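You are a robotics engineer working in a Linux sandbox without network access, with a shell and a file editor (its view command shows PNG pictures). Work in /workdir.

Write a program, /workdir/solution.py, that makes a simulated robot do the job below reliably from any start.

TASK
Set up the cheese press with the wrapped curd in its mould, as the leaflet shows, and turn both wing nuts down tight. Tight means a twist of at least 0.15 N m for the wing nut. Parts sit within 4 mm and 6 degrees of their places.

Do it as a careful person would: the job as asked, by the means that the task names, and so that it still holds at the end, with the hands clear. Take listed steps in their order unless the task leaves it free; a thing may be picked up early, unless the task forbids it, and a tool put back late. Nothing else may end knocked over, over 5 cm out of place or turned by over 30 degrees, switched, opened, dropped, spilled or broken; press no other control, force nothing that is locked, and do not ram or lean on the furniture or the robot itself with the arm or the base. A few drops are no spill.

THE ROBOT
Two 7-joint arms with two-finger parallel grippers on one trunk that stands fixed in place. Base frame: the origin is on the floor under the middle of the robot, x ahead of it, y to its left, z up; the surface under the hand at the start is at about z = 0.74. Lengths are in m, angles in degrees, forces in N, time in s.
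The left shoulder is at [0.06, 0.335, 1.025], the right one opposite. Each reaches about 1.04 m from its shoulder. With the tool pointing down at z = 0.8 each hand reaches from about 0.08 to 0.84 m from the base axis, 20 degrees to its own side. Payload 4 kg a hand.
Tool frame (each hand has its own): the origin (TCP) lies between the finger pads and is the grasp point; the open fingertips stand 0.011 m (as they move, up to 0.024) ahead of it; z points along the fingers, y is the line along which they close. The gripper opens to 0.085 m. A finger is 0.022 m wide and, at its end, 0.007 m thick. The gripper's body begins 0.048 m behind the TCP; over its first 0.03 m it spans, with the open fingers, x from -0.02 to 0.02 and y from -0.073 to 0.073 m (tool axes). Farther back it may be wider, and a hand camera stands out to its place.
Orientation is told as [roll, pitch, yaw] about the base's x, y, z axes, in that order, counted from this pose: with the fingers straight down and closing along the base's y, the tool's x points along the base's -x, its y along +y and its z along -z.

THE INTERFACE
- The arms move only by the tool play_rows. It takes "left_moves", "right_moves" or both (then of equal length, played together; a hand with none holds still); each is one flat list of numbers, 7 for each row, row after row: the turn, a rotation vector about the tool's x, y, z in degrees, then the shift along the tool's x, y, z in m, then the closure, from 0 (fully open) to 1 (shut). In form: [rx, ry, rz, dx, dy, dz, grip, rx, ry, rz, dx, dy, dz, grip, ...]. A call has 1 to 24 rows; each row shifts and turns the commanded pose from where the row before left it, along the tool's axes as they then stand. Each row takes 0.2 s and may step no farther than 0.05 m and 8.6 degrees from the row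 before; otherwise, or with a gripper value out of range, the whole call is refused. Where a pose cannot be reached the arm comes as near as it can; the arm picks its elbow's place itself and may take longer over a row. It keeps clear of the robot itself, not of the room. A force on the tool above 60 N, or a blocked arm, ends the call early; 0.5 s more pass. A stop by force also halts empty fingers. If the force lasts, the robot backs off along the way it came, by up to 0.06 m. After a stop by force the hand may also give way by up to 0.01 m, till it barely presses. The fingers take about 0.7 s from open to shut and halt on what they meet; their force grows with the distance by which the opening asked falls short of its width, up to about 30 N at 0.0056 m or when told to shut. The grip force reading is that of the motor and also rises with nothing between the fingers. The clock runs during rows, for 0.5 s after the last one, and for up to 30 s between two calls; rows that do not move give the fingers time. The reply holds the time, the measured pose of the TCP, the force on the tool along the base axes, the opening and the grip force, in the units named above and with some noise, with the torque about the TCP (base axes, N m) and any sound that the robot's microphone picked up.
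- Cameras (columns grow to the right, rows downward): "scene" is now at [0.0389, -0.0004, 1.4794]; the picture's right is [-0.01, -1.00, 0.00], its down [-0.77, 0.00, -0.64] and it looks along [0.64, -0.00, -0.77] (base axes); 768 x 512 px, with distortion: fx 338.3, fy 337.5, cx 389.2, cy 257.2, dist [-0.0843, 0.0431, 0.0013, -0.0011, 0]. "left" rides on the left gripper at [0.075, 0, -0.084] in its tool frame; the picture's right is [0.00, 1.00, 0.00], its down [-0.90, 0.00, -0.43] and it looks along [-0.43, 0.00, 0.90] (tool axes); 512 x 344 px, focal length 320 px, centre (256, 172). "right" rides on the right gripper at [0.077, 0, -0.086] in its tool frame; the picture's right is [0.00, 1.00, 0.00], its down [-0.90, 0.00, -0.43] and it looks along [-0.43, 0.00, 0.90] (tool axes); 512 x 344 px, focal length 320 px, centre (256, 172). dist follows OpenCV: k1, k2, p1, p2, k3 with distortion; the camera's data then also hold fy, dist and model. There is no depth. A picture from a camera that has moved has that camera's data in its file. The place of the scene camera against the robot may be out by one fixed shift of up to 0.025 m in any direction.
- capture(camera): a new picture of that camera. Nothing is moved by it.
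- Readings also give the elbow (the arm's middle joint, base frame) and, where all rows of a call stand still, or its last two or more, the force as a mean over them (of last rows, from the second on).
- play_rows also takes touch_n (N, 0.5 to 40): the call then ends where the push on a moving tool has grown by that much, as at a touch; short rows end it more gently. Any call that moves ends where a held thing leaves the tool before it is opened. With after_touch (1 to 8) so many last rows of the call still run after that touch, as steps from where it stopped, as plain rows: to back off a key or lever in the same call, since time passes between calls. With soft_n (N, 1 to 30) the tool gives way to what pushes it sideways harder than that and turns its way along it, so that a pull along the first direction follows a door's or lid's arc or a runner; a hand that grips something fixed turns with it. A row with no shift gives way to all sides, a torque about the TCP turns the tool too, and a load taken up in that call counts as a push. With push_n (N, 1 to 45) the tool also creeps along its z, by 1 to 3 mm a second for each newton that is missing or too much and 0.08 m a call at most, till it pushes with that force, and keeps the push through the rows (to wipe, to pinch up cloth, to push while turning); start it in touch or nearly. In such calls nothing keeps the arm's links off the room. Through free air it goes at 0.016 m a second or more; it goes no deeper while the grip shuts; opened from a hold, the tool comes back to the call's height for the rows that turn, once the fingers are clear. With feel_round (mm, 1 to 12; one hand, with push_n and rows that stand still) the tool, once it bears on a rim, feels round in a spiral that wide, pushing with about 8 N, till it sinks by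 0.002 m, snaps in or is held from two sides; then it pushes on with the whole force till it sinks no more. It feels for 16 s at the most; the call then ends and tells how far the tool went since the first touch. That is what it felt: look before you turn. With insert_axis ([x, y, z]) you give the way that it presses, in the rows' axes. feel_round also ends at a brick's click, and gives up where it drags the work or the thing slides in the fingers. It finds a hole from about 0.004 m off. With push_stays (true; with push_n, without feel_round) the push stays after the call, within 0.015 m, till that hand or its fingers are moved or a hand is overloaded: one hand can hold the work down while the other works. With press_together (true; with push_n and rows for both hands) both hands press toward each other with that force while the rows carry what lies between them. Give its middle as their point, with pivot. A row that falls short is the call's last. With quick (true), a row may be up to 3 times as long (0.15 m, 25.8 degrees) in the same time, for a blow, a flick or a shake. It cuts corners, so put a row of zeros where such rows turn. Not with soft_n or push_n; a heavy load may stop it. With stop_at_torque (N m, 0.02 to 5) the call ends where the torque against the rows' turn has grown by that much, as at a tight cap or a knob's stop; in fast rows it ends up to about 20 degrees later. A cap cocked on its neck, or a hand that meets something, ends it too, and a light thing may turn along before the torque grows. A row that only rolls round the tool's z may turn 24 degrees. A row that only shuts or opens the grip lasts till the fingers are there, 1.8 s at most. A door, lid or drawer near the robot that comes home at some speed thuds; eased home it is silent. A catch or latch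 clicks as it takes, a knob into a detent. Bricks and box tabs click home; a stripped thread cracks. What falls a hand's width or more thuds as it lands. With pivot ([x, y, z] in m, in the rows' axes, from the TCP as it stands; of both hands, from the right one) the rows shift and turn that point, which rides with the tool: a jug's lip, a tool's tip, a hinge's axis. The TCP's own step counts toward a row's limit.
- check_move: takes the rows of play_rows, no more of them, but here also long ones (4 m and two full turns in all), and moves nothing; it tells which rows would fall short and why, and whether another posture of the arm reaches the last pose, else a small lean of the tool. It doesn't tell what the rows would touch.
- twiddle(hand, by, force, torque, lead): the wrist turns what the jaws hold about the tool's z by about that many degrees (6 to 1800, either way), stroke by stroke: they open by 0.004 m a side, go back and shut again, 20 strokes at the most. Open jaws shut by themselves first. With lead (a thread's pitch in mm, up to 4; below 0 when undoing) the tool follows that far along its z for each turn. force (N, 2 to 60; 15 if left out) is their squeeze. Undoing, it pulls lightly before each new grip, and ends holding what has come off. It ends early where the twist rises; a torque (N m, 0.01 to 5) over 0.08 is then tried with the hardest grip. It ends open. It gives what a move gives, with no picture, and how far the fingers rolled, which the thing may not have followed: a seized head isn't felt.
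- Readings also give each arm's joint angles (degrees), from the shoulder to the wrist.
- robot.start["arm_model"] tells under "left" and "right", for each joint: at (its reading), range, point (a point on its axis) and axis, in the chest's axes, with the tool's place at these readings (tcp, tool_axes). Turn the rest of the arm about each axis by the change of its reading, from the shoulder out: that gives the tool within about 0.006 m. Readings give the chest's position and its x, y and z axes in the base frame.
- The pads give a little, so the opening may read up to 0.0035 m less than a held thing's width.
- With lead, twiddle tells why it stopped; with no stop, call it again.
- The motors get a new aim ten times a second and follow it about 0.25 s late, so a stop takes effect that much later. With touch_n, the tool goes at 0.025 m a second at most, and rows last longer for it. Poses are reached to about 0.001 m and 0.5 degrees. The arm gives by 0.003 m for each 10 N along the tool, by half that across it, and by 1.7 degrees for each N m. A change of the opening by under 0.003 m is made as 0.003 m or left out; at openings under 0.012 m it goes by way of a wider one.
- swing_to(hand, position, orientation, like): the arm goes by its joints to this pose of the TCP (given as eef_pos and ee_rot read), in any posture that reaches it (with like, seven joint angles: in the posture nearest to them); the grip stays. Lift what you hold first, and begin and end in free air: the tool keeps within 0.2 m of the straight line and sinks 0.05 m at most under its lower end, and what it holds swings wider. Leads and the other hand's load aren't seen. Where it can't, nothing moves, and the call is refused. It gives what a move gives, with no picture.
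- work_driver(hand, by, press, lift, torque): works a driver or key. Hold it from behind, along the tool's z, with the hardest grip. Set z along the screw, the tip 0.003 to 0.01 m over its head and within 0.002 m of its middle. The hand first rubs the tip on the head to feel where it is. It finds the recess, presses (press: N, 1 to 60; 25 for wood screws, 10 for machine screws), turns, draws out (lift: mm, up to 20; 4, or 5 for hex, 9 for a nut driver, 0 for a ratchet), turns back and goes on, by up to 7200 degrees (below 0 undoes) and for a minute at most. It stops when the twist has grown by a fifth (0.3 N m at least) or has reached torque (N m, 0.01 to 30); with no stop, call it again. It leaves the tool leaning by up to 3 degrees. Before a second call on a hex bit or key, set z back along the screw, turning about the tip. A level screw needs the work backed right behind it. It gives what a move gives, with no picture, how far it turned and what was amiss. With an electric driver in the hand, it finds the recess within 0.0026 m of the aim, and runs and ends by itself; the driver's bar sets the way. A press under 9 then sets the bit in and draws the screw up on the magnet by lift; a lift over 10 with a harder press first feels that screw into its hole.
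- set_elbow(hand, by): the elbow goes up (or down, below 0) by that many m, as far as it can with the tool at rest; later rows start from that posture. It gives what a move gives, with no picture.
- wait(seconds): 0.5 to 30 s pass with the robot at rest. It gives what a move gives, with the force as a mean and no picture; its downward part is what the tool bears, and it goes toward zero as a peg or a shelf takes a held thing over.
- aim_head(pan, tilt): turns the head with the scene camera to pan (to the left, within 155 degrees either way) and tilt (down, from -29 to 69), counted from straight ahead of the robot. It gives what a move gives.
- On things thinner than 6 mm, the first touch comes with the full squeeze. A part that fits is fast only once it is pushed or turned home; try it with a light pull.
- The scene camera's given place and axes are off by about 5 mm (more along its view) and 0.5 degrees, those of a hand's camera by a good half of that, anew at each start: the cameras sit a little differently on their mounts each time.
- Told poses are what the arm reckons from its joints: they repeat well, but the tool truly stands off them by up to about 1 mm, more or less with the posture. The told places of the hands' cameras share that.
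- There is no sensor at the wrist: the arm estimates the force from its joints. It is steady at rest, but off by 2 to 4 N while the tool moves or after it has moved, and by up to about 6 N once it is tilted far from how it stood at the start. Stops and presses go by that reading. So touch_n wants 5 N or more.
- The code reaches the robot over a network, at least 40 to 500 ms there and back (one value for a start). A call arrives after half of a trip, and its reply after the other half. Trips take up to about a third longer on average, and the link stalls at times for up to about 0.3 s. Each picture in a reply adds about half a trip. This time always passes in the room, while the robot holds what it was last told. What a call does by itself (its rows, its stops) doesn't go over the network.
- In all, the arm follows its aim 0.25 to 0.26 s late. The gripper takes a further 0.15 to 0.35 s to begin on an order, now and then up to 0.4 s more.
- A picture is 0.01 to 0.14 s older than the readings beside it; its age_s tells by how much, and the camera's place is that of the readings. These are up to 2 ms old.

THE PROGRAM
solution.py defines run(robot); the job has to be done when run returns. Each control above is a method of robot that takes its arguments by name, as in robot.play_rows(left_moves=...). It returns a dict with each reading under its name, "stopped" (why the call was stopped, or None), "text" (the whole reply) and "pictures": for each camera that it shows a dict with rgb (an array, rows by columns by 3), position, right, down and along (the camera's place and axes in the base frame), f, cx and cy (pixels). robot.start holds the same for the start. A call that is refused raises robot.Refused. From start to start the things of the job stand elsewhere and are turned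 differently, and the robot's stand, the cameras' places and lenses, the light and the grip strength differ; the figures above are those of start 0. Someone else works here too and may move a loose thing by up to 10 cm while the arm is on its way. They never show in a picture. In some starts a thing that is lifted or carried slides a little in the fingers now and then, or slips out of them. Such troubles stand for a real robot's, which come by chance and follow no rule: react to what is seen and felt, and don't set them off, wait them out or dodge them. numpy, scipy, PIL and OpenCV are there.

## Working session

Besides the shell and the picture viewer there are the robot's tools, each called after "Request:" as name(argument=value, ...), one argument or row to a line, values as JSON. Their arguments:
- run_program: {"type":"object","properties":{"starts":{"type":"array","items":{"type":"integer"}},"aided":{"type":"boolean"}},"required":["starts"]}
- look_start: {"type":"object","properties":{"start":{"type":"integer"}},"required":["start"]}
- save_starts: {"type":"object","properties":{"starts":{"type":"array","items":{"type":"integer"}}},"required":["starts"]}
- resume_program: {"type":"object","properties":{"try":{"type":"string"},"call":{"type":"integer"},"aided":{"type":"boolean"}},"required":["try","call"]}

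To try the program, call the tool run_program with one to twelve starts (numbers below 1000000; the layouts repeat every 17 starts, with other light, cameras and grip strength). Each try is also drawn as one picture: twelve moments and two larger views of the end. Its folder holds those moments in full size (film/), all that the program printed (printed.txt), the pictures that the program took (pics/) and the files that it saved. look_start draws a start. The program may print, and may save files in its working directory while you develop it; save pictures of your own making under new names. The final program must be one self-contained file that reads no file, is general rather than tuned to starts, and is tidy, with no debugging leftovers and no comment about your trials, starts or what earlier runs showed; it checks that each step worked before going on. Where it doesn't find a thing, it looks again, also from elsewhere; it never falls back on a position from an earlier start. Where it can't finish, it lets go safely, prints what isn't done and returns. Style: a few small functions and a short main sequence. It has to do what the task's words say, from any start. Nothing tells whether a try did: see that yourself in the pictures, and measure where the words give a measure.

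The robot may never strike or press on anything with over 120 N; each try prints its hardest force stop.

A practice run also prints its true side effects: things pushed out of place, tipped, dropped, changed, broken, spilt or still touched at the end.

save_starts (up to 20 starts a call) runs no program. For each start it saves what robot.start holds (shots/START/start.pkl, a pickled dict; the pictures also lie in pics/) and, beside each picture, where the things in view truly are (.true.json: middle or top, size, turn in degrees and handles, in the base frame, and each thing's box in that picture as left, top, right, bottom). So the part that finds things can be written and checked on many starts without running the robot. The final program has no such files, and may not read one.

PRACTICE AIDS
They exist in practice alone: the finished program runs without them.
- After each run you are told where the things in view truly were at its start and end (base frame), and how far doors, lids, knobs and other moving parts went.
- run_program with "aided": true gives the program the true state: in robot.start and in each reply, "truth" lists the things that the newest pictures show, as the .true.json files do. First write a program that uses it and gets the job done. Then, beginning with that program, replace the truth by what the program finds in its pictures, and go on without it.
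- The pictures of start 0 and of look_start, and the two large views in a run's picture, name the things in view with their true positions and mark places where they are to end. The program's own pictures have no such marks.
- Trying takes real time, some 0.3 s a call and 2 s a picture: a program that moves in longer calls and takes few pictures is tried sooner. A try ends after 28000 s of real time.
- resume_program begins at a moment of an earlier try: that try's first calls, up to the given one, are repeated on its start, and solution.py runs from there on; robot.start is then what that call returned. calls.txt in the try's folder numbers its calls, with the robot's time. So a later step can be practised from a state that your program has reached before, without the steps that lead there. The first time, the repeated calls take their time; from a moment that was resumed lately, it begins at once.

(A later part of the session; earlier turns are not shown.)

```bash
cd /workdir; ls; cat mk.sh; sort -n /tmp/o1 /tmp/o2 | tail -70; wc -l src/*.py
```

```text
__pycache__
data
dev
mk.sh
pics
runs
shots
solution.py
src
src_ctx3
src_ctx6
src_ctx7
start0
#!/bin/bash
# usage: mk.sh [final | experiment.py]
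cd /workdir
cat src/[a-z]_*.py > solution.py
[ "$1" = final ] && exit 0
cat dev/tail.py $1 >> solution.py
python -m py_compile solution.py
0 34 30 dish q 0.76 err 1 tilt 0/0 foot 0.749 2s 
1 34 81 curd q 0.57 err 1 tilt 0/0 foot 0.749 1s 
2 34 147 bar q 0.74 err 1 tilt 90/90 foot 0.74 9s 
3 39 17 base q 0.80 err 1 tilt 3/3 foot 0.739 5s 
4 39 145 bar q 0.89 err 1 tilt 0/0 foot 0.759 3s 
5 43 94 follower q 0.76 err 1 tilt 0/0 foot 0.749 2s 
6 46 93 bar q 0.91 err 2 tilt 0/0 foot 0.759 1s 
7 51 17 base q 0.80 err 1 tilt 12/12 foot 0.738 8s 
8 51 135 follower q 0.74 err 1 tilt 0/0 foot 0.74 1s 
9 51 171 block q 0.88 err 1 tilt 0/180 foot 0.74 1s 
10 51 211 bar q 0.85 err 1 tilt 0/0 foot 0.749 19s 
12 52 17 base q 0.78 err 1 tilt 10/10 foot 0.738 5s 
13 52 50 dish q 0.80 err 1 tilt 0/0 foot 0.749 1s 
14 52 90 mould q 0.82 err 2 tilt 0/0 foot 0.749 1s 
15 52 141 follower q 0.67 err 1 tilt 0/0 foot 0.74 1s 
16 52 177 block q 0.88 err 0 tilt 0/0 foot 0.749 1s 
17 52 213 bar q 0.89 err 1 tilt 0/0 foot 0.759 3s 
18 52 238 bar q 0.70 err 1 tilt 89/90 foot 0.74 7s 
19 53 45 mould q 0.88 err 0 tilt 0/0 foot 0.749 2s 
20 53 127 follower q 0.35 err 52 tilt 14/126 foot 0.718 151s BAD
21 54 17 base q 0.78 err 1 tilt 0/0 foot 0.74 5s 
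22 54 58 mould q 0.79 err 0 tilt 0/0 foot 0.749 2s 
23 54 132 follower q 0.71 err 1 tilt 31/32 foot 0.761 4s 
24 54 168 block q 0.90 err 1 tilt 0/180 foot 0.749 1s 
25 54 204 bar q 0.75 err 2 tilt 2/0 foot 0.74 2s 
26 54 229 bar q 0.79 err 1 tilt 0/180 foot 0.74 2s 
27 54 261 nut q 0.68 err 1 tilt 88/90 foot 0.743 1s 
28 54 302 nut q 0.54 err 0 tilt 41/41 foot 0.731 62s 
29 55 17 base q 0.73 err 1 tilt 20/20 foot 0.738 39s 
30 56 17 base q 0.75 err 1 tilt 21/21 foot 0.747 32s 
31 57 109 block q 0.76 err 1 tilt 89/90 foot 0.742 20s 
32 57 170 bar q 0.78 err 0 tilt 7/173 foot 0.74 2s 
33 57 191 bar q 0.82 err 1 tilt 0/180 foot 0.749 3s 
34 57 227 nut q 0.59 err 1 tilt 91/90 foot 0.743 1s 
35 57 268 nut q 0.55 err 1 tilt 0/0 foot 0.749 4s 
36 58 17 base q 0.78 err 1 tilt 0/0 foot 0.74 4s 
37 58 119 follower q 0.67 err 1 tilt 29/30 foot 0.763 1s 
38 58 161 block q 0.81 err 1 tilt 91/90 foot 0.742 5s 
39 58 222 bar q 0.78 err 1 tilt 0/0 foot 0.74 2s 
40 59 26 dish q 0.69 err 1 tilt 0/0 foot 0.749 3s 
41 59 66 mould q 0.63 err 1 tilt 102/78 foot 0.73 28s 
42 59 87 mould q 0.75 err 2 tilt 90/90 foot 0.73 55s 
43 60 17 base q 0.76 err 1 tilt 0/0 foot 0.775 6s 
44 60 47 dish q 0.68 err 1 tilt 0/0 foot 0.749 2s 
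45 60 150 nut q 0.68 err 1 tilt 91/90 foot 0.743 2s 
46 60 175 nut q 0.63 err 1 tilt 0/0 foot 0.749 4s 
47 60 205 nut q 0.66 err 2 tilt 91/90 foot 0.743 1s 
48 61 44 mould q 0.80 err 1 tilt 90/90 foot 0.736 79s 
49 61 131 follower q 0.77 err 1 tilt 0/0 foot 0.74 1s 
50 61 167 block q 0.84 err 0 tilt 91/90 foot 0.742 21s 
51 61 208 bar q 0.79 err 1 tilt 0/0 foot 0.74 3s 
53 62 45 mould q 0.75 err 0 tilt 7/8 foot 0.769 2s 
55 62 132 block q 0.89 err 0 tilt 0/180 foot 0.74 1s 
  277 src/a_geometry.py
   81 src/b_parts.py
  150 src/c_vision.py
  133 src/d_search.py
  163 src/e_arm.py
  206 src/f_bench.py
   92 src/g_plan.py
  263 src/h_job.py
 1365 total
```

```bash
cd /workdir; cat src/a_geometry.py src/b_parts.py
```

```text
"""Sets up the cheese press and turns both wing nuts down tight.

The parts are modelled as solids whose edges are fitted to the hand cameras' pictures. The press base is
first set down near the robot, where both hands can work from straight above; the parts then go on in the
leaflet's order. Lengths are in metres, angles in degrees.
"""
import contextlib
import copy
import functools
import itertools

import cv2
import numpy as np
from scipy.spatial.transform import Rotation

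MM = 0.001
X, Y, Z = np.eye(3)
SIDES = (-1, 1)
DOWN = np.diag([-1.0, 1.0, -1.0])
OPEN = 85 * MM


class Trouble(Exception):
    """A step did not work."""


# ---------------------------------------------------------------- poses (4 x 4 matrices)

def length(v):
    return np.sqrt(np.einsum('...i,...i', v, v))


def unit(v):
    return v / (length(v)[..., None] + 1e-12)


def pose(position=(0, 0, 0), axes=np.eye(3)):
    T = np.eye(4)
    T[:3, :3], T[:3, 3] = axes, position
    return T


def turn(vector):
    return pose(axes=Rotation.from_rotvec(np.asarray(vector, float), degrees=True).as_matrix())


def turn_of(T):
    return Rotation.from_matrix(T[:3, :3]).as_rotvec(degrees=True)


def inverse(T):
    return np.linalg.inv(T)


def apply(T, points):
    return np.asarray(points) @ T[:3, :3].T + T[:3, 3]


def moved(T, shift=(0, 0, 0), spin=(0, 0, 0)):
    """T shifted, and turned about its own origin, along the base's axes."""
    return pose(T[:3, 3] + shift, turn(spin)[:3, :3] @ T[:3, :3])


def swing_between(a, b):
    """The smallest rotation vector that takes direction a to direction b."""
    axis = np.cross(a, b)
    return unit(axis + 1e-9 * X) * np.degrees(np.arctan2(length(axis), a @ b))


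def tilt(T):
    return length(swing_between(T[:3, 2], Z))


def lean(tool):
    return 180 - tilt(tool)


def raised(T, z):
    return moved(T, max(z - T[2, 3], 0) * Z)


def heading(v):
    return np.degrees(np.arctan2(v[1], v[0]))


def wrap(angle, period=360):
    return (angle + period / 2) % period - period / 2


def upright(T):
    return moved(T, spin=swing_between(T[:3, 2], Z))


def plumb(tool):
    return moved(tool, spin=swing_between(tool[:3, 2], -Z))


def spun_like(goal, T, period):
    """The goal, turned about its own axis by whole periods to come nearest to T."""
    angle = heading((inverse(goal) @ T)[:2, 0])
    return goal @ turn((angle - wrap(angle, period)) * Z)


def hand_down(position, yaw, pitch=0):
    """A tool pose that points down; its camera is on the robot's side at yaw 0 and leads the pitch."""
    return pose(position) @ turn(yaw * Z) @ pose(axes=DOWN) @ turn(pitch * Y)


# ---------------------------------------------------------------- solids

def line(a, b, step):
    """Points along a line, each with its direction."""
    n = int(length(b - a) / step) + 1
    return np.hstack([a + np.outer((np.arange(n) + 0.5) / n, b - a), np.tile(unit(b - a), (n, 1))])


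class Tube:
    """An upright tube, sized in millimetres; without height it is a mere ring."""

    def __init__(self, inner, outer, low, high, x=0, y=0):
        self.inner, self.outer, self.low, self.high = MM * np.array([inner, outer, low, high], float)
        self.axis = MM * np.array([x, y, 0.0])

    @functools.cache
    def rings(self, step):
        found = []
        for radius, z in itertools.product({self.inner, self.outer} - {0}, {self.low, self.high}):
            a = np.linspace(0, 2 * np.pi, int(2 * np.pi * radius / step) + 4, endpoint=False)
            out = np.stack([np.cos(a), np.sin(a), 0 * a], 1)
            found.append(np.hstack([self.axis + radius * out + z * Z, np.cross(Z, out)]))
        return np.vstack(found)

    def edges(self, step, eye):
        found, sight = [self.rings(step)], (eye - self.axis)[:2]
        if self.high > self.low and length(sight) > self.outer:
            for side in (-1, 1):
                a = np.arctan2(sight[1], sight[0]) + side * np.arccos(self.outer / length(sight))
                foot = self.axis + self.outer * np.array([np.cos(a), np.sin(a), 0])
                found.append(line(foot + self.low * Z, foot + self.high * Z, step))
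        return np.vstack(found)

    def distance(self, points):
        r, z = length((points - self.axis)[:, :2]), points[:, 2]
        across = np.maximum(r - self.outer, self.inner - r if self.inner else -1)
        along = np.maximum(z - self.high, self.low - z)
        return np.minimum(np.maximum(across, along), 0) + np.hypot(np.maximum(across, 0), np.maximum(along, 0))

    def hides(self, points, eye, skin):
        p, d = points - self.axis, eye - points + 1e-9
        a, b = (d[:, :2] ** 2).sum(1), (p * d)[:, :2].sum(1)
        root = np.sqrt(np.maximum(b * b - a * ((p[:, :2] ** 2).sum(1) - (self.outer - skin) ** 2), 0))
        faces = np.sort((np.array([[self.low + skin], [self.high - skin]]) - p[:, 2]) / d[:, 2], 0)
        enter = np.maximum(np.maximum((-b - root) / a, faces[0]), 0)
        leave = np.minimum(np.minimum((-b + root) / a, faces[1]), 1)
        widest = np.maximum(*(length((p + t[:, None] * d)[:, :2]) for t in (enter, leave)))
        return (enter < leave) & (widest > self.inner + skin) & (self.high > self.low)


class Barrel(Tube):
    """A tube with rounded rims, which show only where they are part of its outline."""

    def edges(self, step, eye):
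        found = super().edges(step, eye)
        x, y, z = found[:, :3].T
        side_shows = x * (eye[0] - x) + y * (eye[1] - y) > 0
        end_shows = np.where(z > self.low, eye[2] > self.high, eye[2] < self.low)
        return found[(side_shows != end_shows) | (found[:, 5] > 0.5)]


class Prism:
    """A convex outline drawn out along a vector, sized in millimetres."""

    def __init__(self, outline, depth):
        near, depth = MM * np.array(outline, float), MM * np.array(depth, float)
        after = np.roll(near, 1, 0)
        self.lines = [*zip(near, after), *zip(near + depth, after + depth), *zip(near, near + depth)]
        normals = unit(np.vstack([np.cross(after - near, depth), depth, depth]))
        anchors = np.vstack([near, near[0], near[0] + depth])
        self.normals = normals * np.sign(((anchors - near.mean(0) - depth / 2) * normals).sum(1))[:, None]
        self.offsets, self.wires = (self.normals * anchors).sum(1), {}

    def edges(self, step, eye):
        if step not in self.wires:
            self.wires[step] = np.vstack([line(a, b, step) for a, b in self.lines])
        return self.wires[step]

    def distance(self, points):
        return (points @ self.normals.T - self.offsets).max(1)

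    def hides(self, points, eye, skin):
        rate = (eye - points) @ self.normals.T + 1e-12
        t = (self.offsets - skin - points @ self.normals.T) / rate
        return np.where(rate < 0, t, 0).max(1).clip(0) < np.where(rate > 0, t, 1).min(1).clip(max=1)


def box(x0, x1, y0, y1, z0, z1):
    return Prism([(x0, y0, z0), (x1, y0, z0), (x1, y1, z0), (x0, y1, z0)], (0, 0, z1 - z0))


class Body:
    """Solids at a pose."""

    def __init__(self, solids, step=2, T=np.eye(4)):
        self.solids, self.step, self.T = solids, step * MM, T
        self.wire = np.vstack([s.edges(2 * self.step, eye)[:, :3] for s in solids for eye in (X, Y)])
        self.middle = (self.wire.min(0) + self.wire.max(0)) / 2
        self.radius = length(self.wire - self.middle).max()

    @property
    def centre(self):
        return apply(self.T, self.middle)

    def points(self):
        return apply(self.T, self.wire)

    def at(self, T):
        twin = copy.copy(self)
        twin.T = T
        return twin

    def resting(self, T, floor):
        """The pose T, lowered or lifted till the body stands on the floor."""
        return moved(T, (floor - apply(T, self.wire)[:, 2].min()) * Z)

    def distance(self, points):
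        local = apply(inverse(self.T), points)
        return np.min([s.distance(local) for s in self.solids], 0)

    def gap(self, other):
        apart = length(self.centre - other.centre) - self.radius - other.radius
        if apart > 0.03:
            return apart
        return min(self.distance(other.points()).min(), other.distance(self.points()).min())

    def edges(self, eye):
        """Points and directions of all edges and of the outlines that an eye sees of the round sides."""
        found = np.vstack([s.edges(self.step, apply(inverse(self.T), eye)) for s in self.solids])
        return apply(self.T, found[:, :3]), found[:, 3:] @ self.T[:3, :3].T

    def hides(self, points, eye, skin):
        hidden = np.zeros(len(points), bool)
        sight = self.centre - eye
        near = sight @ sight - (unit(points - eye) @ sight) ** 2 < (self.radius + 0.003) ** 2
        if near.any():
            back = inverse(self.T)
            local, eye = apply(back, points[near]), apply(back, eye)
            hidden[near] = np.any([s.hides(local, eye, skin) for s in self.solids], 0)
        return hidden


def fingertip(opening):
    """How far the fingertips stand ahead of the TCP."""
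    return np.sqrt(0.0575 ** 2 - (opening / 2 - 0.0055) ** 2) - 0.033


def pads(opening):
    half, tip = opening / 2 / MM, fingertip(opening) / MM - 0.8
    outline = [(11, 37.3), (11, 3.7), (8.5, 0), (-8.5, 0), (-11, 3.7), (-11, 37.3)]
    return [Prism([(x, s * half, tip - z) for x, z in outline], (0, s * 6.4, 0)) for s in SIDES]


def links(opening):
    half, tip = opening / 2 / MM, fingertip(opening) / MM
    finger = [(half + 8, tip - 4), (half + 14, tip - 10), (half + 22, tip - 38), (half + 8, tip - 38)]
    knuckle = [(half + 9, tip - 40), (half + 27, tip - 40), (max(half + 31, 62), -60), (62, -95), (8, -95)]
    return [Prism([(-x, s * y, z) for y, z in outline], (2 * x, 0, 0))
            for s in SIDES for outline, x in ((finger, 7.5), (knuckle, 19))]


@functools.cache
def gripper(opening):
    """The fingers with the palm, the wrist and the camera."""
    rest = [Tube(0, 40, -140, -63), Tube(0, 50, -340, -140), box(30, 100, -28, 28, -130, -70),
            box(30, 85, -50, 50, -200, -135)]
    return Body(pads(opening) + links(opening) + rest, 3)


# ---------------------------------------------------------------- the parts, each with its origin under its foot

ROD_X = 78 * MM
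WING = [(6.4, 2), (17.7, 8.2), (19.4, 20.7), (14.1, 22.4), (7.1, 14.5)]
SOLIDS = {
    'board': [box(-310, 310, -130, 130, 0, 9), *(box(s * 55, s * 67, -111, -59, 9, 19) for s in SIDES)],
    'base': [box(-104.4, 104.4, -64.2, 64.2, 3, 26), *(Tube(0, 3.5, 26, 164.4, s * 78) for s in SIDES),
             *(Tube(0, 1.9, 26, 34, s * 41.5, t * 41.5) for s in SIDES for t in SIDES),
             *(Tube(0, 1, 0, 3, s * 85, t * 45) for s in SIDES for t in SIDES)],
    'bar': [box(-97.8, 97.8, -15.8, 15.8, 0, 18), *(Tube(0, 4.9, 18, 18, s * 78) for s in SIDES)],
    'dish': [Tube(0, 51, 0, 3.7), Tube(50.1, 54, 1.2, 18), Tube(0, 49.8, 4, 4), Tube(0, 25, 4, 4), Tube(0, 23, 3, 10)],
    'mould': [Tube(26, 29.5, 0, 66)],
    'block': [Tube(8.8, 19.8, 0, 34)],
    'curd': [Tube(0, 20.7, 0, 40.5), Barrel(0, 23.5, 3, 36.3)],
    'follower': [Tube(0, 22, 0, 2), Tube(0, 25, 2, 14), Tube(0, 7.6, 14, 38), Tube(0, 6.3, 38, 40.3)],
    'nut': [Tube(5.2, 9, 0, 16), *(Prism([(s * x, -2.25, z) for x, z in WING], (0, 4.5, 0)) for s in SIDES)],
}
ROUND = ('dish', 'mould', 'block', 'curd', 'follower')

# Log red / green and log green / blue against the table's wood, and their spreads.
HUES = {
    'board': [(-0.06, -0.05), (0.06, 0.12)], 'base': [(0.11, 0.05), (0.08, 0.25)],
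    'bar': [(0.08, 0), (0.1, 0.3)], 'dish': [(-0.18, -0.24), (0.08, 0.1)],
    'mould': [(-0.19, -0.26), (0.08, 0.1)], 'block': [(-0.6, -0.05), (0.2, 0.2)],
    'curd': [(-0.15, -0.1), (0.06, 0.09)], 'follower': [(-0.04, 0.02), (0.06, 0.1)],
    'nut': [(0.08, 1.4), (0.15, 0.6)],
}

# The tilts at which a loose part can come to rest, the likeliest first.
RESTS = {'board': [0], 'base': [0], 'bar': [0, 90], 'dish': [0, 12, 180], 'mould': [0, 18, 90], 'block': [0, 18, 90],
         'curd': [0, 18, 90], 'follower': [0, 18, 90, 125], 'nut': [90, 0, 135, 180, 45]}

# The height of a part's foot over the base's: seated, where it is let go, and where it begins to enter its place.
HEIGHTS = {'dish': (26, 26, 34), 'mould': (30, 30, 44), 'curd': (36, 78, 96), 'follower': (76, 76, 96),
           'block': (90, 90, 116), 'bar': (124, 124, 164), 'nut': (142, 149, 164)}


class Grip:
    """A way to hold a part: where the pads sit, the part's width there and the openings to use, in millimetres.

    A low grip is made from straight above, with the fingertips on the surface that the part lies on."""

    def __init__(self, point, yaws, width, wide, squeeze, loose, roll=0, spins=range(0, 360, 15), low=False):
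        self.width, self.wide, self.squeeze, self.loose = MM * np.array([width, wide, squeeze, loose])
        self.frames = [hand_down(MM * np.array(point), yaw) @ turn(roll * X) for yaw in yaws]
        self.spins, self.low = [turn(spin * Z) for spin in spins], low

    def tools(self, T):
        """Yields sets of tool poses that hold a part at T alike, each with a cost for how little of the pads bears."""
        pitches = sorted(range(-180, 180, 45 if self.low else 15), key=abs)
        for frame, pitch, short in itertools.product(self.frames, pitches, [0] if self.low else [0, 3, 6]):
            tools = [T @ spin @ frame @ turn(pitch * Y) for spin in self.spins]
            back = pose(((8 - short) * MM - fingertip(self.width)) * Z)
            yield 4 * short, [(plumb(tool) if self.low else tool) @ back for tool in tools if lean(tool) < 40]


# The first grip puts a part in its place; any of them will do to shift it or stand it up.
HALF_TURNS = (0, 180)
GRIPS = {
    'base': [Grip((78, 0, 130), (90, -90), width=8, wide=40, squeeze=0, loose=30, spins=HALF_TURNS)],
    'bar': [Grip((-17, 0, 10), [0], width=32, wide=52, squeeze=0, loose=45, spins=HALF_TURNS)],
    'dish': [Grip((52, 0, 14), (90, -90), width=4, wide=20, squeeze=0, loose=20)],
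    'mould': [Grip((0, 0, 49), [0], width=59, wide=80, squeeze=54, loose=70)],
    'block': [Grip((0, 0, 24), [0], width=39.5, wide=62, squeeze=34, loose=50)],
    'curd': [Grip((0, 0, 31), [0], width=46, wide=72, squeeze=45.5, loose=56)],
    'follower': [Grip((0, 0, 32), [0], width=16, wide=40, squeeze=0, loose=24)],
    'nut': [Grip((0, 0, 12), [0], width=18, wide=30, squeeze=0, loose=30, spins=HALF_TURNS),
            Grip((0, 0, 20.5), [90], width=38.5, wide=48, squeeze=30, loose=54, spins=HALF_TURNS, low=True),
            Grip((0, 0, 9.5), (0, 180), width=19, wide=34, squeeze=0, loose=34, roll=90, spins=HALF_TURNS)],
}


class Part(Body):
    """A part, with the turn after which it looks the same and the least match that counts as seeing it."""

    def __init__(self, kind, offset=0):
        super().__init__(SOLIDS[kind], {'board': 6, 'base': 3, 'nut': 1}.get(kind, 2))
        self.kind, self.offset, self.period = kind, offset, 1 if kind in ROUND else 180
        self.seen = {'curd': 0.25, 'bar': 0.52, 'dish': 0.45, 'mould': 0.42, 'block': 0.42}.get(kind, 0.35)
```

```bash
cd /workdir; cat src/c_vision.py src/d_search.py
```

```text
# ---------------------------------------------------------------- seeing

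def slopes(image):
    return [cv2.Sobel(image, -1, *order, scale=1 / 8) for order in ((1, 0), (0, 1))]


class View:
    """A hand camera's picture, ready for fitting."""

    def __init__(self, picture, arm):
        self.arm, self.f, self.middle = arm, picture['f'], np.array([picture['cx'], picture['cy']]) - 0.5
        self.told = pose(apply(arm.T, arm.mount), np.transpose([picture[k] for k in ('right', 'down', 'along')]))
        self.pads, self.links = Body(pads(arm.width), 2, arm.T), Body(links(arm.width), 10, arm.T)
        red, green, blue = cv2.split(cv2.GaussianBlur(np.float32(picture['rgb']), (0, 0), 0.8) + 6)
        self.level = (red + green) / 2
        self.image = cv2.merge([self.level, 2 * (red - green), 2 * (green - blue)])
        self.slopes = slopes(self.image)
        self.faint = 0.01 + np.median(np.hypot(*map(length, self.slopes)) / self.level)
        self.hue = np.log(cv2.merge([red / green, green / blue]))
        self.wood = np.median(self.hue[self.level > 0.5 * np.median(self.level)], 0)

    @property
    def T(self):
        return self.told @ self.arm.lens

    def project(self, points):
        local = apply(inverse(self.T), points)
        return self.middle + self.f * local[..., :2] / np.maximum(local[..., 2:], 0.01)

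    def ground(self, pixels, z):
        """Where the pixels' rays meet a level."""
        rays = np.c_[(pixels - self.middle) / self.f, np.ones(len(pixels))] @ self.T[:3, :3].T
        return self.T[:3, 3] + rays * (z - self.T[2, 3]) / rays[:, 2:]

    def shows(self, points, bodies=()):
        """Which of the points lie in the picture with nothing in front of them."""
        eye = self.T[:3, 3]
        seen = (np.abs(self.project(points) - self.middle) < self.middle - 3).all(1)
        for body in {self.pads, self.links, *bodies}:
            seen[seen] = ~body.hides(points[seen], eye, (0.15 if body in bodies else -0.8) * MM)
        return seen

    def read(self, image, pixels):
        return cv2.remap(image, np.float32(pixels), None, cv2.INTER_CUBIC, borderMode=cv2.BORDER_REPLICATE)

    def edge_marks(self, body, others, offsets):
        """Looks across each visible edge point of the body for edges in the picture.

        Returns the points, how each moves its edge in the picture, and the edges found at the offsets."""
        points, directions = body.edges(self.T[:3, 3])
        seen = self.shows(points, [body, *others])
        points, directions = points[seen], directions[seen]
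        pixels = self.project(points)
        along = self.project(points + 1e-4 * directions) - pixels
        across = unit(along)[:, ::-1] * (1, -1)
        rates = np.stack([((self.project(points + 1e-4 * e) - pixels) * across).sum(1) for e in (X, Y, Z)], 1) / 1e-4
        keep = length(along) > 0.35e-4 * length(rates)
        points, pixels, across, rates = points[keep], pixels[keep], across[keep], rates[keep]
        if not keep.any():
            return points, rates, np.zeros((0, len(offsets)), np.float32)
        pixels = pixels[:, None] + offsets[:, None] * across[:, None]
        dx, dy, level = (self.read(image, pixels) for image in (*self.slopes, self.level))
        nx, ny = np.float32(across.T[:, :, None, None])
        rise, slant = length(dx * nx + dy * ny), length(dx * ny - dy * nx)
        peak = np.pad((rise[:, 1:-1] > rise[:, :-2]) & (rise[:, 1:-1] >= rise[:, 2:]), ((0, 0), (1, 1)))
        strength = (np.maximum(rise - 1.5 * slant, 0) / level) ** 2
        return points, rates, peak * strength / (strength + self.faint ** 2)


def freedom(shift, spin, axes=np.eye(3)):
    """The motions a fit may make: columns of one standard deviation, from millimetres and degrees."""
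    spread = np.r_[MM * np.broadcast_to(shift, 3), np.broadcast_to(spin, 3)]
    return (np.kron(np.eye(2), axes) * spread)[:, spread > 0]


def twist_rates(points, rates, origin):
    return np.hstack([rates, np.radians(np.cross(points - origin, rates))])


def best_motion(rates, marks, offsets, start, scale, blur, search):
    """The motion that lays the model's edges on the marks: a random search, then weighted least squares."""
    motion = np.zeros(rates.shape[1])
    if search:
        table = cv2.GaussianBlur(marks, (0, 1), 2 * blur) * 5 * blur
        table = np.minimum(table, 1)
        random, rows = np.random.default_rng(0), np.arange(len(rates))[::1 + len(rates) // 400]
        for spread in scale * np.array([1, 0.4, 0.15]):
            trials = motion + spread * random.normal(size=(1200, len(motion))) * (np.arange(1200) > 0)[:, None]
            cells = np.rint(2 * (trials @ rates[rows].T - offsets[0])).astype(int).clip(0, len(offsets) - 1)
            motion = trials[np.argmax(table[rows, cells].mean(1) - 0.004 * ((trials + start) ** 2).sum(1))]
    for width in blur * np.linspace(1.2, 0.8, 8):
        pull = marks * np.exp(-0.5 * ((offsets - (rates @ motion)[:, None]) / width) ** 2)
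        weight = 0.2 / blur ** 2 * pull.sum(1) / (pull.sum(1) + 0.3)
        wanted = pull @ offsets / (pull.sum(1) + 1e-9)
        motion = np.linalg.solve(rates.T * weight @ rates + np.eye(len(motion)), rates.T @ (weight * wanted) - start)
    return motion


def fit(bodies, views, motions, scene=(), arms=()):
    """Moves the bodies as one till their edges match the views, and adjusts the cameras of the arms named."""
    lens_motions, lead = freedom([3, 3, 6], 0.4), [*bodies, views[0].pads][0]
    total = np.zeros(motions.shape[1] + 6 * len(arms))
    targets = [*itertools.product(views, bodies), *((view, view.pads) for view in views if view.arm in arms)]
    stray = np.abs(motions[:3]).max(initial=3 * MM * len(arms)) + np.radians(motions[3:].max(initial=0)) * lead.radius
    reach = stray * max(view.f / length(view.T[:3, 3] - lead.centre) for view in views)
    for scale in (1, 0.4, 0.15, 0.05):
        count = int(4 * reach * scale + 8)
        offsets = np.arange(-count, count + 1, dtype=np.float32) / 2
        rates, marks, centre = [], [], lead.centre
        for view, target in targets:
            points, rate, mark = view.edge_marks(target, scene, offsets)
            own = twist_rates(points, rate, centre) @ motions * (target in bodies)
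            lens = -twist_rates(points, rate, view.T[:3, 3]) @ np.kron(np.eye(2), view.T[:3, :3]) @ lens_motions
            rates.append(np.hstack([own] + [lens * (arm is view.arm) for arm in arms]))
            marks.append(mark)
        rates, marks = np.vstack(rates), np.vstack(marks)
        if len(marks) < 20:
            return 0.0
        motion = best_motion(rates, marks, offsets, total, scale, max(0.9, reach * scale / 8), scale > 0.1)
        total += motion
        twist = motions @ motion[:motions.shape[1]]
        for body in bodies:
            body.T = pose(centre + twist[:3]) @ turn(twist[3:]) @ pose(-centre) @ body.T
        for arm, change in zip(arms, motion[motions.shape[1]:].reshape(-1, 6) @ lens_motions.T):
            arm.lens = arm.lens @ pose(change[:3]) @ turn(change[3:])
    return match(targets, scene)


def best_fit(part, view, trials, scene):
    """Fits a part from each trial's pose, with its motions and handicap; keeps the best and returns its match."""
    results = []
    for part.T, motions, handicap in trials:
        results.append((fit([part], [view], motions, scene) - handicap, part.T))
    quality, part.T = max(results, key=lambda result: result[0])
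    return quality


def support(targets, scene):
    """How well each visible edge point is borne out, over pairs of a view and a body, and which way it faces."""
    offsets = np.arange(-4, 5, dtype=np.float32) / 2
    _, rates, marks = map(np.vstack, zip(*(view.edge_marks(body, scene, offsets) for view, body in targets)))
    return (marks * np.exp(-0.5 * (offsets / 1.2) ** 2)).max(1), unit(rates[:, :2])


def match(targets, scene):
    """The share of the visible edges that is borne out."""
    borne, _ = support(targets, scene)
    return float(borne.sum() / (len(borne) + 10))


# ---------------------------------------------------------------- finding

CELL = 1.5 * MM


def flat_maps(views, corners, z, others=()):
    """Edges (as doubled angles) and hues that the views agree on over a level grid, where nothing hides it."""
    x, y = (np.arange(a, b, CELL) for a, b in np.transpose(corners))
    total = np.zeros((len(y), len(x), 5), np.float32)
    coarse = np.stack(np.meshgrid(x[2::4], y[2::4], z - 6 * MM), -1)[:, :, 0]
    for view in views:
        pixels = view.middle + [(a, b) for a in (-50, 50) for b in (-50, 50)]
        cells = (view.ground(pixels, z)[:, :2] - (x[0], y[0])) / CELL
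        warp = cv2.getPerspectiveTransform(np.float32(pixels), np.float32(cells))
        image, hue = (cv2.warpPerspective(layer, warp, (len(x), len(y))) for layer in (view.image, view.hue))
        hue -= view.arm.wood
        seen = np.float32(view.shows(coarse.reshape(-1, 3), others)).reshape(coarse.shape[:2])
        weight = cv2.erode(seen, np.ones((3, 3))) * unit(view.T[:3, 3] - coarse)[..., 2] ** 4
        weight = cv2.resize(np.float32(weight), (len(x), len(y)))
        dx, dy = slopes(image)
        xx, yy, xy = (np.einsum('ijk,ijk->ij', a, b) for a, b in ((dx, dx), (dy, dy), (dx, dy)))
        scale = weight / (xx + yy + (2.5 * view.faint * image[..., 0]) ** 2 + 1e-6)
        total += cv2.merge([(yy - xx) * scale, -2 * xy * scale, hue[..., 0] * weight, hue[..., 1] * weight, weight])
    total /= total[..., 4:] + 0.01
    return total[..., :2], total[..., 2:4]


def top_edges(body):
    """The edges that a body shows from above at the height where most of them lie, as complex numbers."""
    eye = body.centre + 2 * Z
    points, directions = body.edges(eye)
    seen = ~body.hides(points, eye, 0.15 * MM) & (np.abs(directions[:, 2]) < 0.7)
    height = np.sort(points[seen, 2])[seen.sum() // 2]
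    seen &= np.abs(points[:, 2] - height) < 0.007
    return points[seen, :2] @ [1, 1j], unit(directions[seen, :2]) @ [1, 1j], height


def scan(kind, rest, floor, views, corners, others):
    """Yields likely poses of a part that rests with this tilt on a floor, each with its score and the
    share of its face that has the part's colour."""
    body = Body(SOLIDS[kind], 1)
    body.T = body.resting(turn(rest * X), floor)
    period = 360 if rest % 180 else 1 if kind in ROUND else 180
    places, directions, height = top_edges(body)
    edges, hues = flat_maps(views, corners, height, others)
    tint = np.exp(-0.5 * (((hues - HUES[kind][0]) / HUES[kind][1]) ** 2).sum(2), dtype=np.float32)
    half = int(np.abs(places).max() / CELL) + 2
    best = np.zeros((*tint.shape, 3))
    for yaw in np.arange(0, period, np.degrees(7 * MM / body.radius)):
        spin = np.exp(1j * np.radians(yaw))
        cells = half + np.int32(np.rint(np.c_[(places * spin).real, (places * spin).imag] / CELL))
        outline = np.zeros((2 * half + 1,) * 2, np.complex64)
        np.add.at(outline, (cells[:, 1], cells[:, 0]), (directions * spin) ** 2 / len(places))
        face = cv2.fillConvexPoly(np.zeros(outline.shape), cv2.convexHull(cells), 1)
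        along, diagonal, share = (cv2.filter2D(layer, -1, stencil, borderType=cv2.BORDER_CONSTANT) for layer, stencil in (
            (edges[..., 0], outline.real), (edges[..., 1], outline.imag), (tint, face / face.sum())))
        score = (along + diagonal) * (0.05 + share)
        better = score > best[..., 0]
        best[better] = np.c_[score[better], share[better], np.full(better.sum(), yaw)]
    score, share, yaw = cv2.split(best)
    for i, j in zip(*np.nonzero((score == cv2.dilate(score, np.ones((15, 15)))) & (score > 0.2 * score.max()))):
        yield score[i, j], share[i, j], pose([*(corners[0] + CELL * np.array([j, i])), 0]) @ turn(yaw[i, j] * Z) @ body.T


def buried(part, others):
    """The share of a part that lies well within other bodies; all of it where its twin is known to be."""
    points = part.points() + 5 * MM * Z
    inside = np.zeros(len(points), bool)
    for other in others:
        twins = part.solids is other.solids and length(part.centre - other.centre) < 0.025
        inside |= twins or other.distance(points) < -0.5 * MM
    return inside.mean()


def refine(part, views, scene, reaches=(4, 2)):
    """Fits a part whose pose is roughly known, taking it as upright where it nearly is; returns the match."""
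    for reach in reaches:
        spin = np.degrees(reach * MM / part.radius)
        quality = fit([part], views, freedom(min(reach, part.radius / MM / 4), min(spin, 15)), scene)
    free = part.T
    if tilt(free) < 6:
        part.T = upright(free)
        level = fit([part], views, freedom(2, (0, 0, np.degrees(MM / part.radius))), scene)
        if level > quality - 0.03:
            return level
    part.T = free
    return quality


def weakest_match(part, views, scene):
    """The match of the edges that face the worst way: poor where a part merely lies along some other edge."""
    borne, facing = support([(view, part) for view in views], scene)
    weights = (facing @ [np.cos(np.arange(12) * np.pi / 12), np.sin(np.arange(12) * np.pi / 12)]) ** 2
    return (borne @ weights / (weights.sum(0) + 5)).min()


def guesses(part, floors, views, areas, others):
    """Yields poses to fit a part from, each with a handicap and the fit's reaches.

    First comes the last known pose, then what the views suggest for each way of resting, and then poses
    tumbled at random about those, for a part that has come to lie aslant."""
    seeds, chance = [part.T], np.random.default_rng(0)
    yield part.T, 0, (4, 2)
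    for corners, (rank, rest) in itertools.product(areas, enumerate(RESTS[part.kind])):
        likely = sorted((found for floor in floors for found in scan(part.kind, rest, floor, views, corners, others)),
                        key=lambda found: -found[0])[:30]
        likely = [found for found in likely if buried(part.at(found[2]), others) < 0.3][:5]
        seeds += [T for _, _, T in likely[:1 if rank else 5]]
        for score, share, T in likely:
            if score > 0.4 * likely[0][0]:
                yield T, max(0.25 - 1.25 * share, 0) + 0.03 * (rank > 0), (4, 2)
    for T in 3 * seeds:
        centre, spin = part.at(T).centre, min(np.degrees(0.02 / part.radius), 50) * np.array([1, 1, 0.5])
        tumble = pose(chance.normal(centre, 0.08 * part.radius)) @ turn(chance.normal(0, spin)) @ pose(-centre)
        yield tumble @ T, 0.06, (16, 16, 4, 2)


def search(part, floors, views, areas, scene, doubt):
    """Puts the part where it matches the views best, clear of the rest of the scene; returns the match.

    The search goes on while the match is within the doubt of too poor. Unseen, the part stays where it was."""
    others = [body for body in scene if body is not part]
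    best, place = part.seen, part.T
    for part.T, handicap, reaches in guesses(part, floors, views, areas, others):
        quality = min(refine(part, views, scene, reaches), weakest_match(part, views, scene) + 0.06)
        if (quality := quality - handicap - 1.5 * buried(part, others)) > best:
            best, place = quality, part.T
        if best > part.seen + doubt:
            break
    part.T = place
    return best
```

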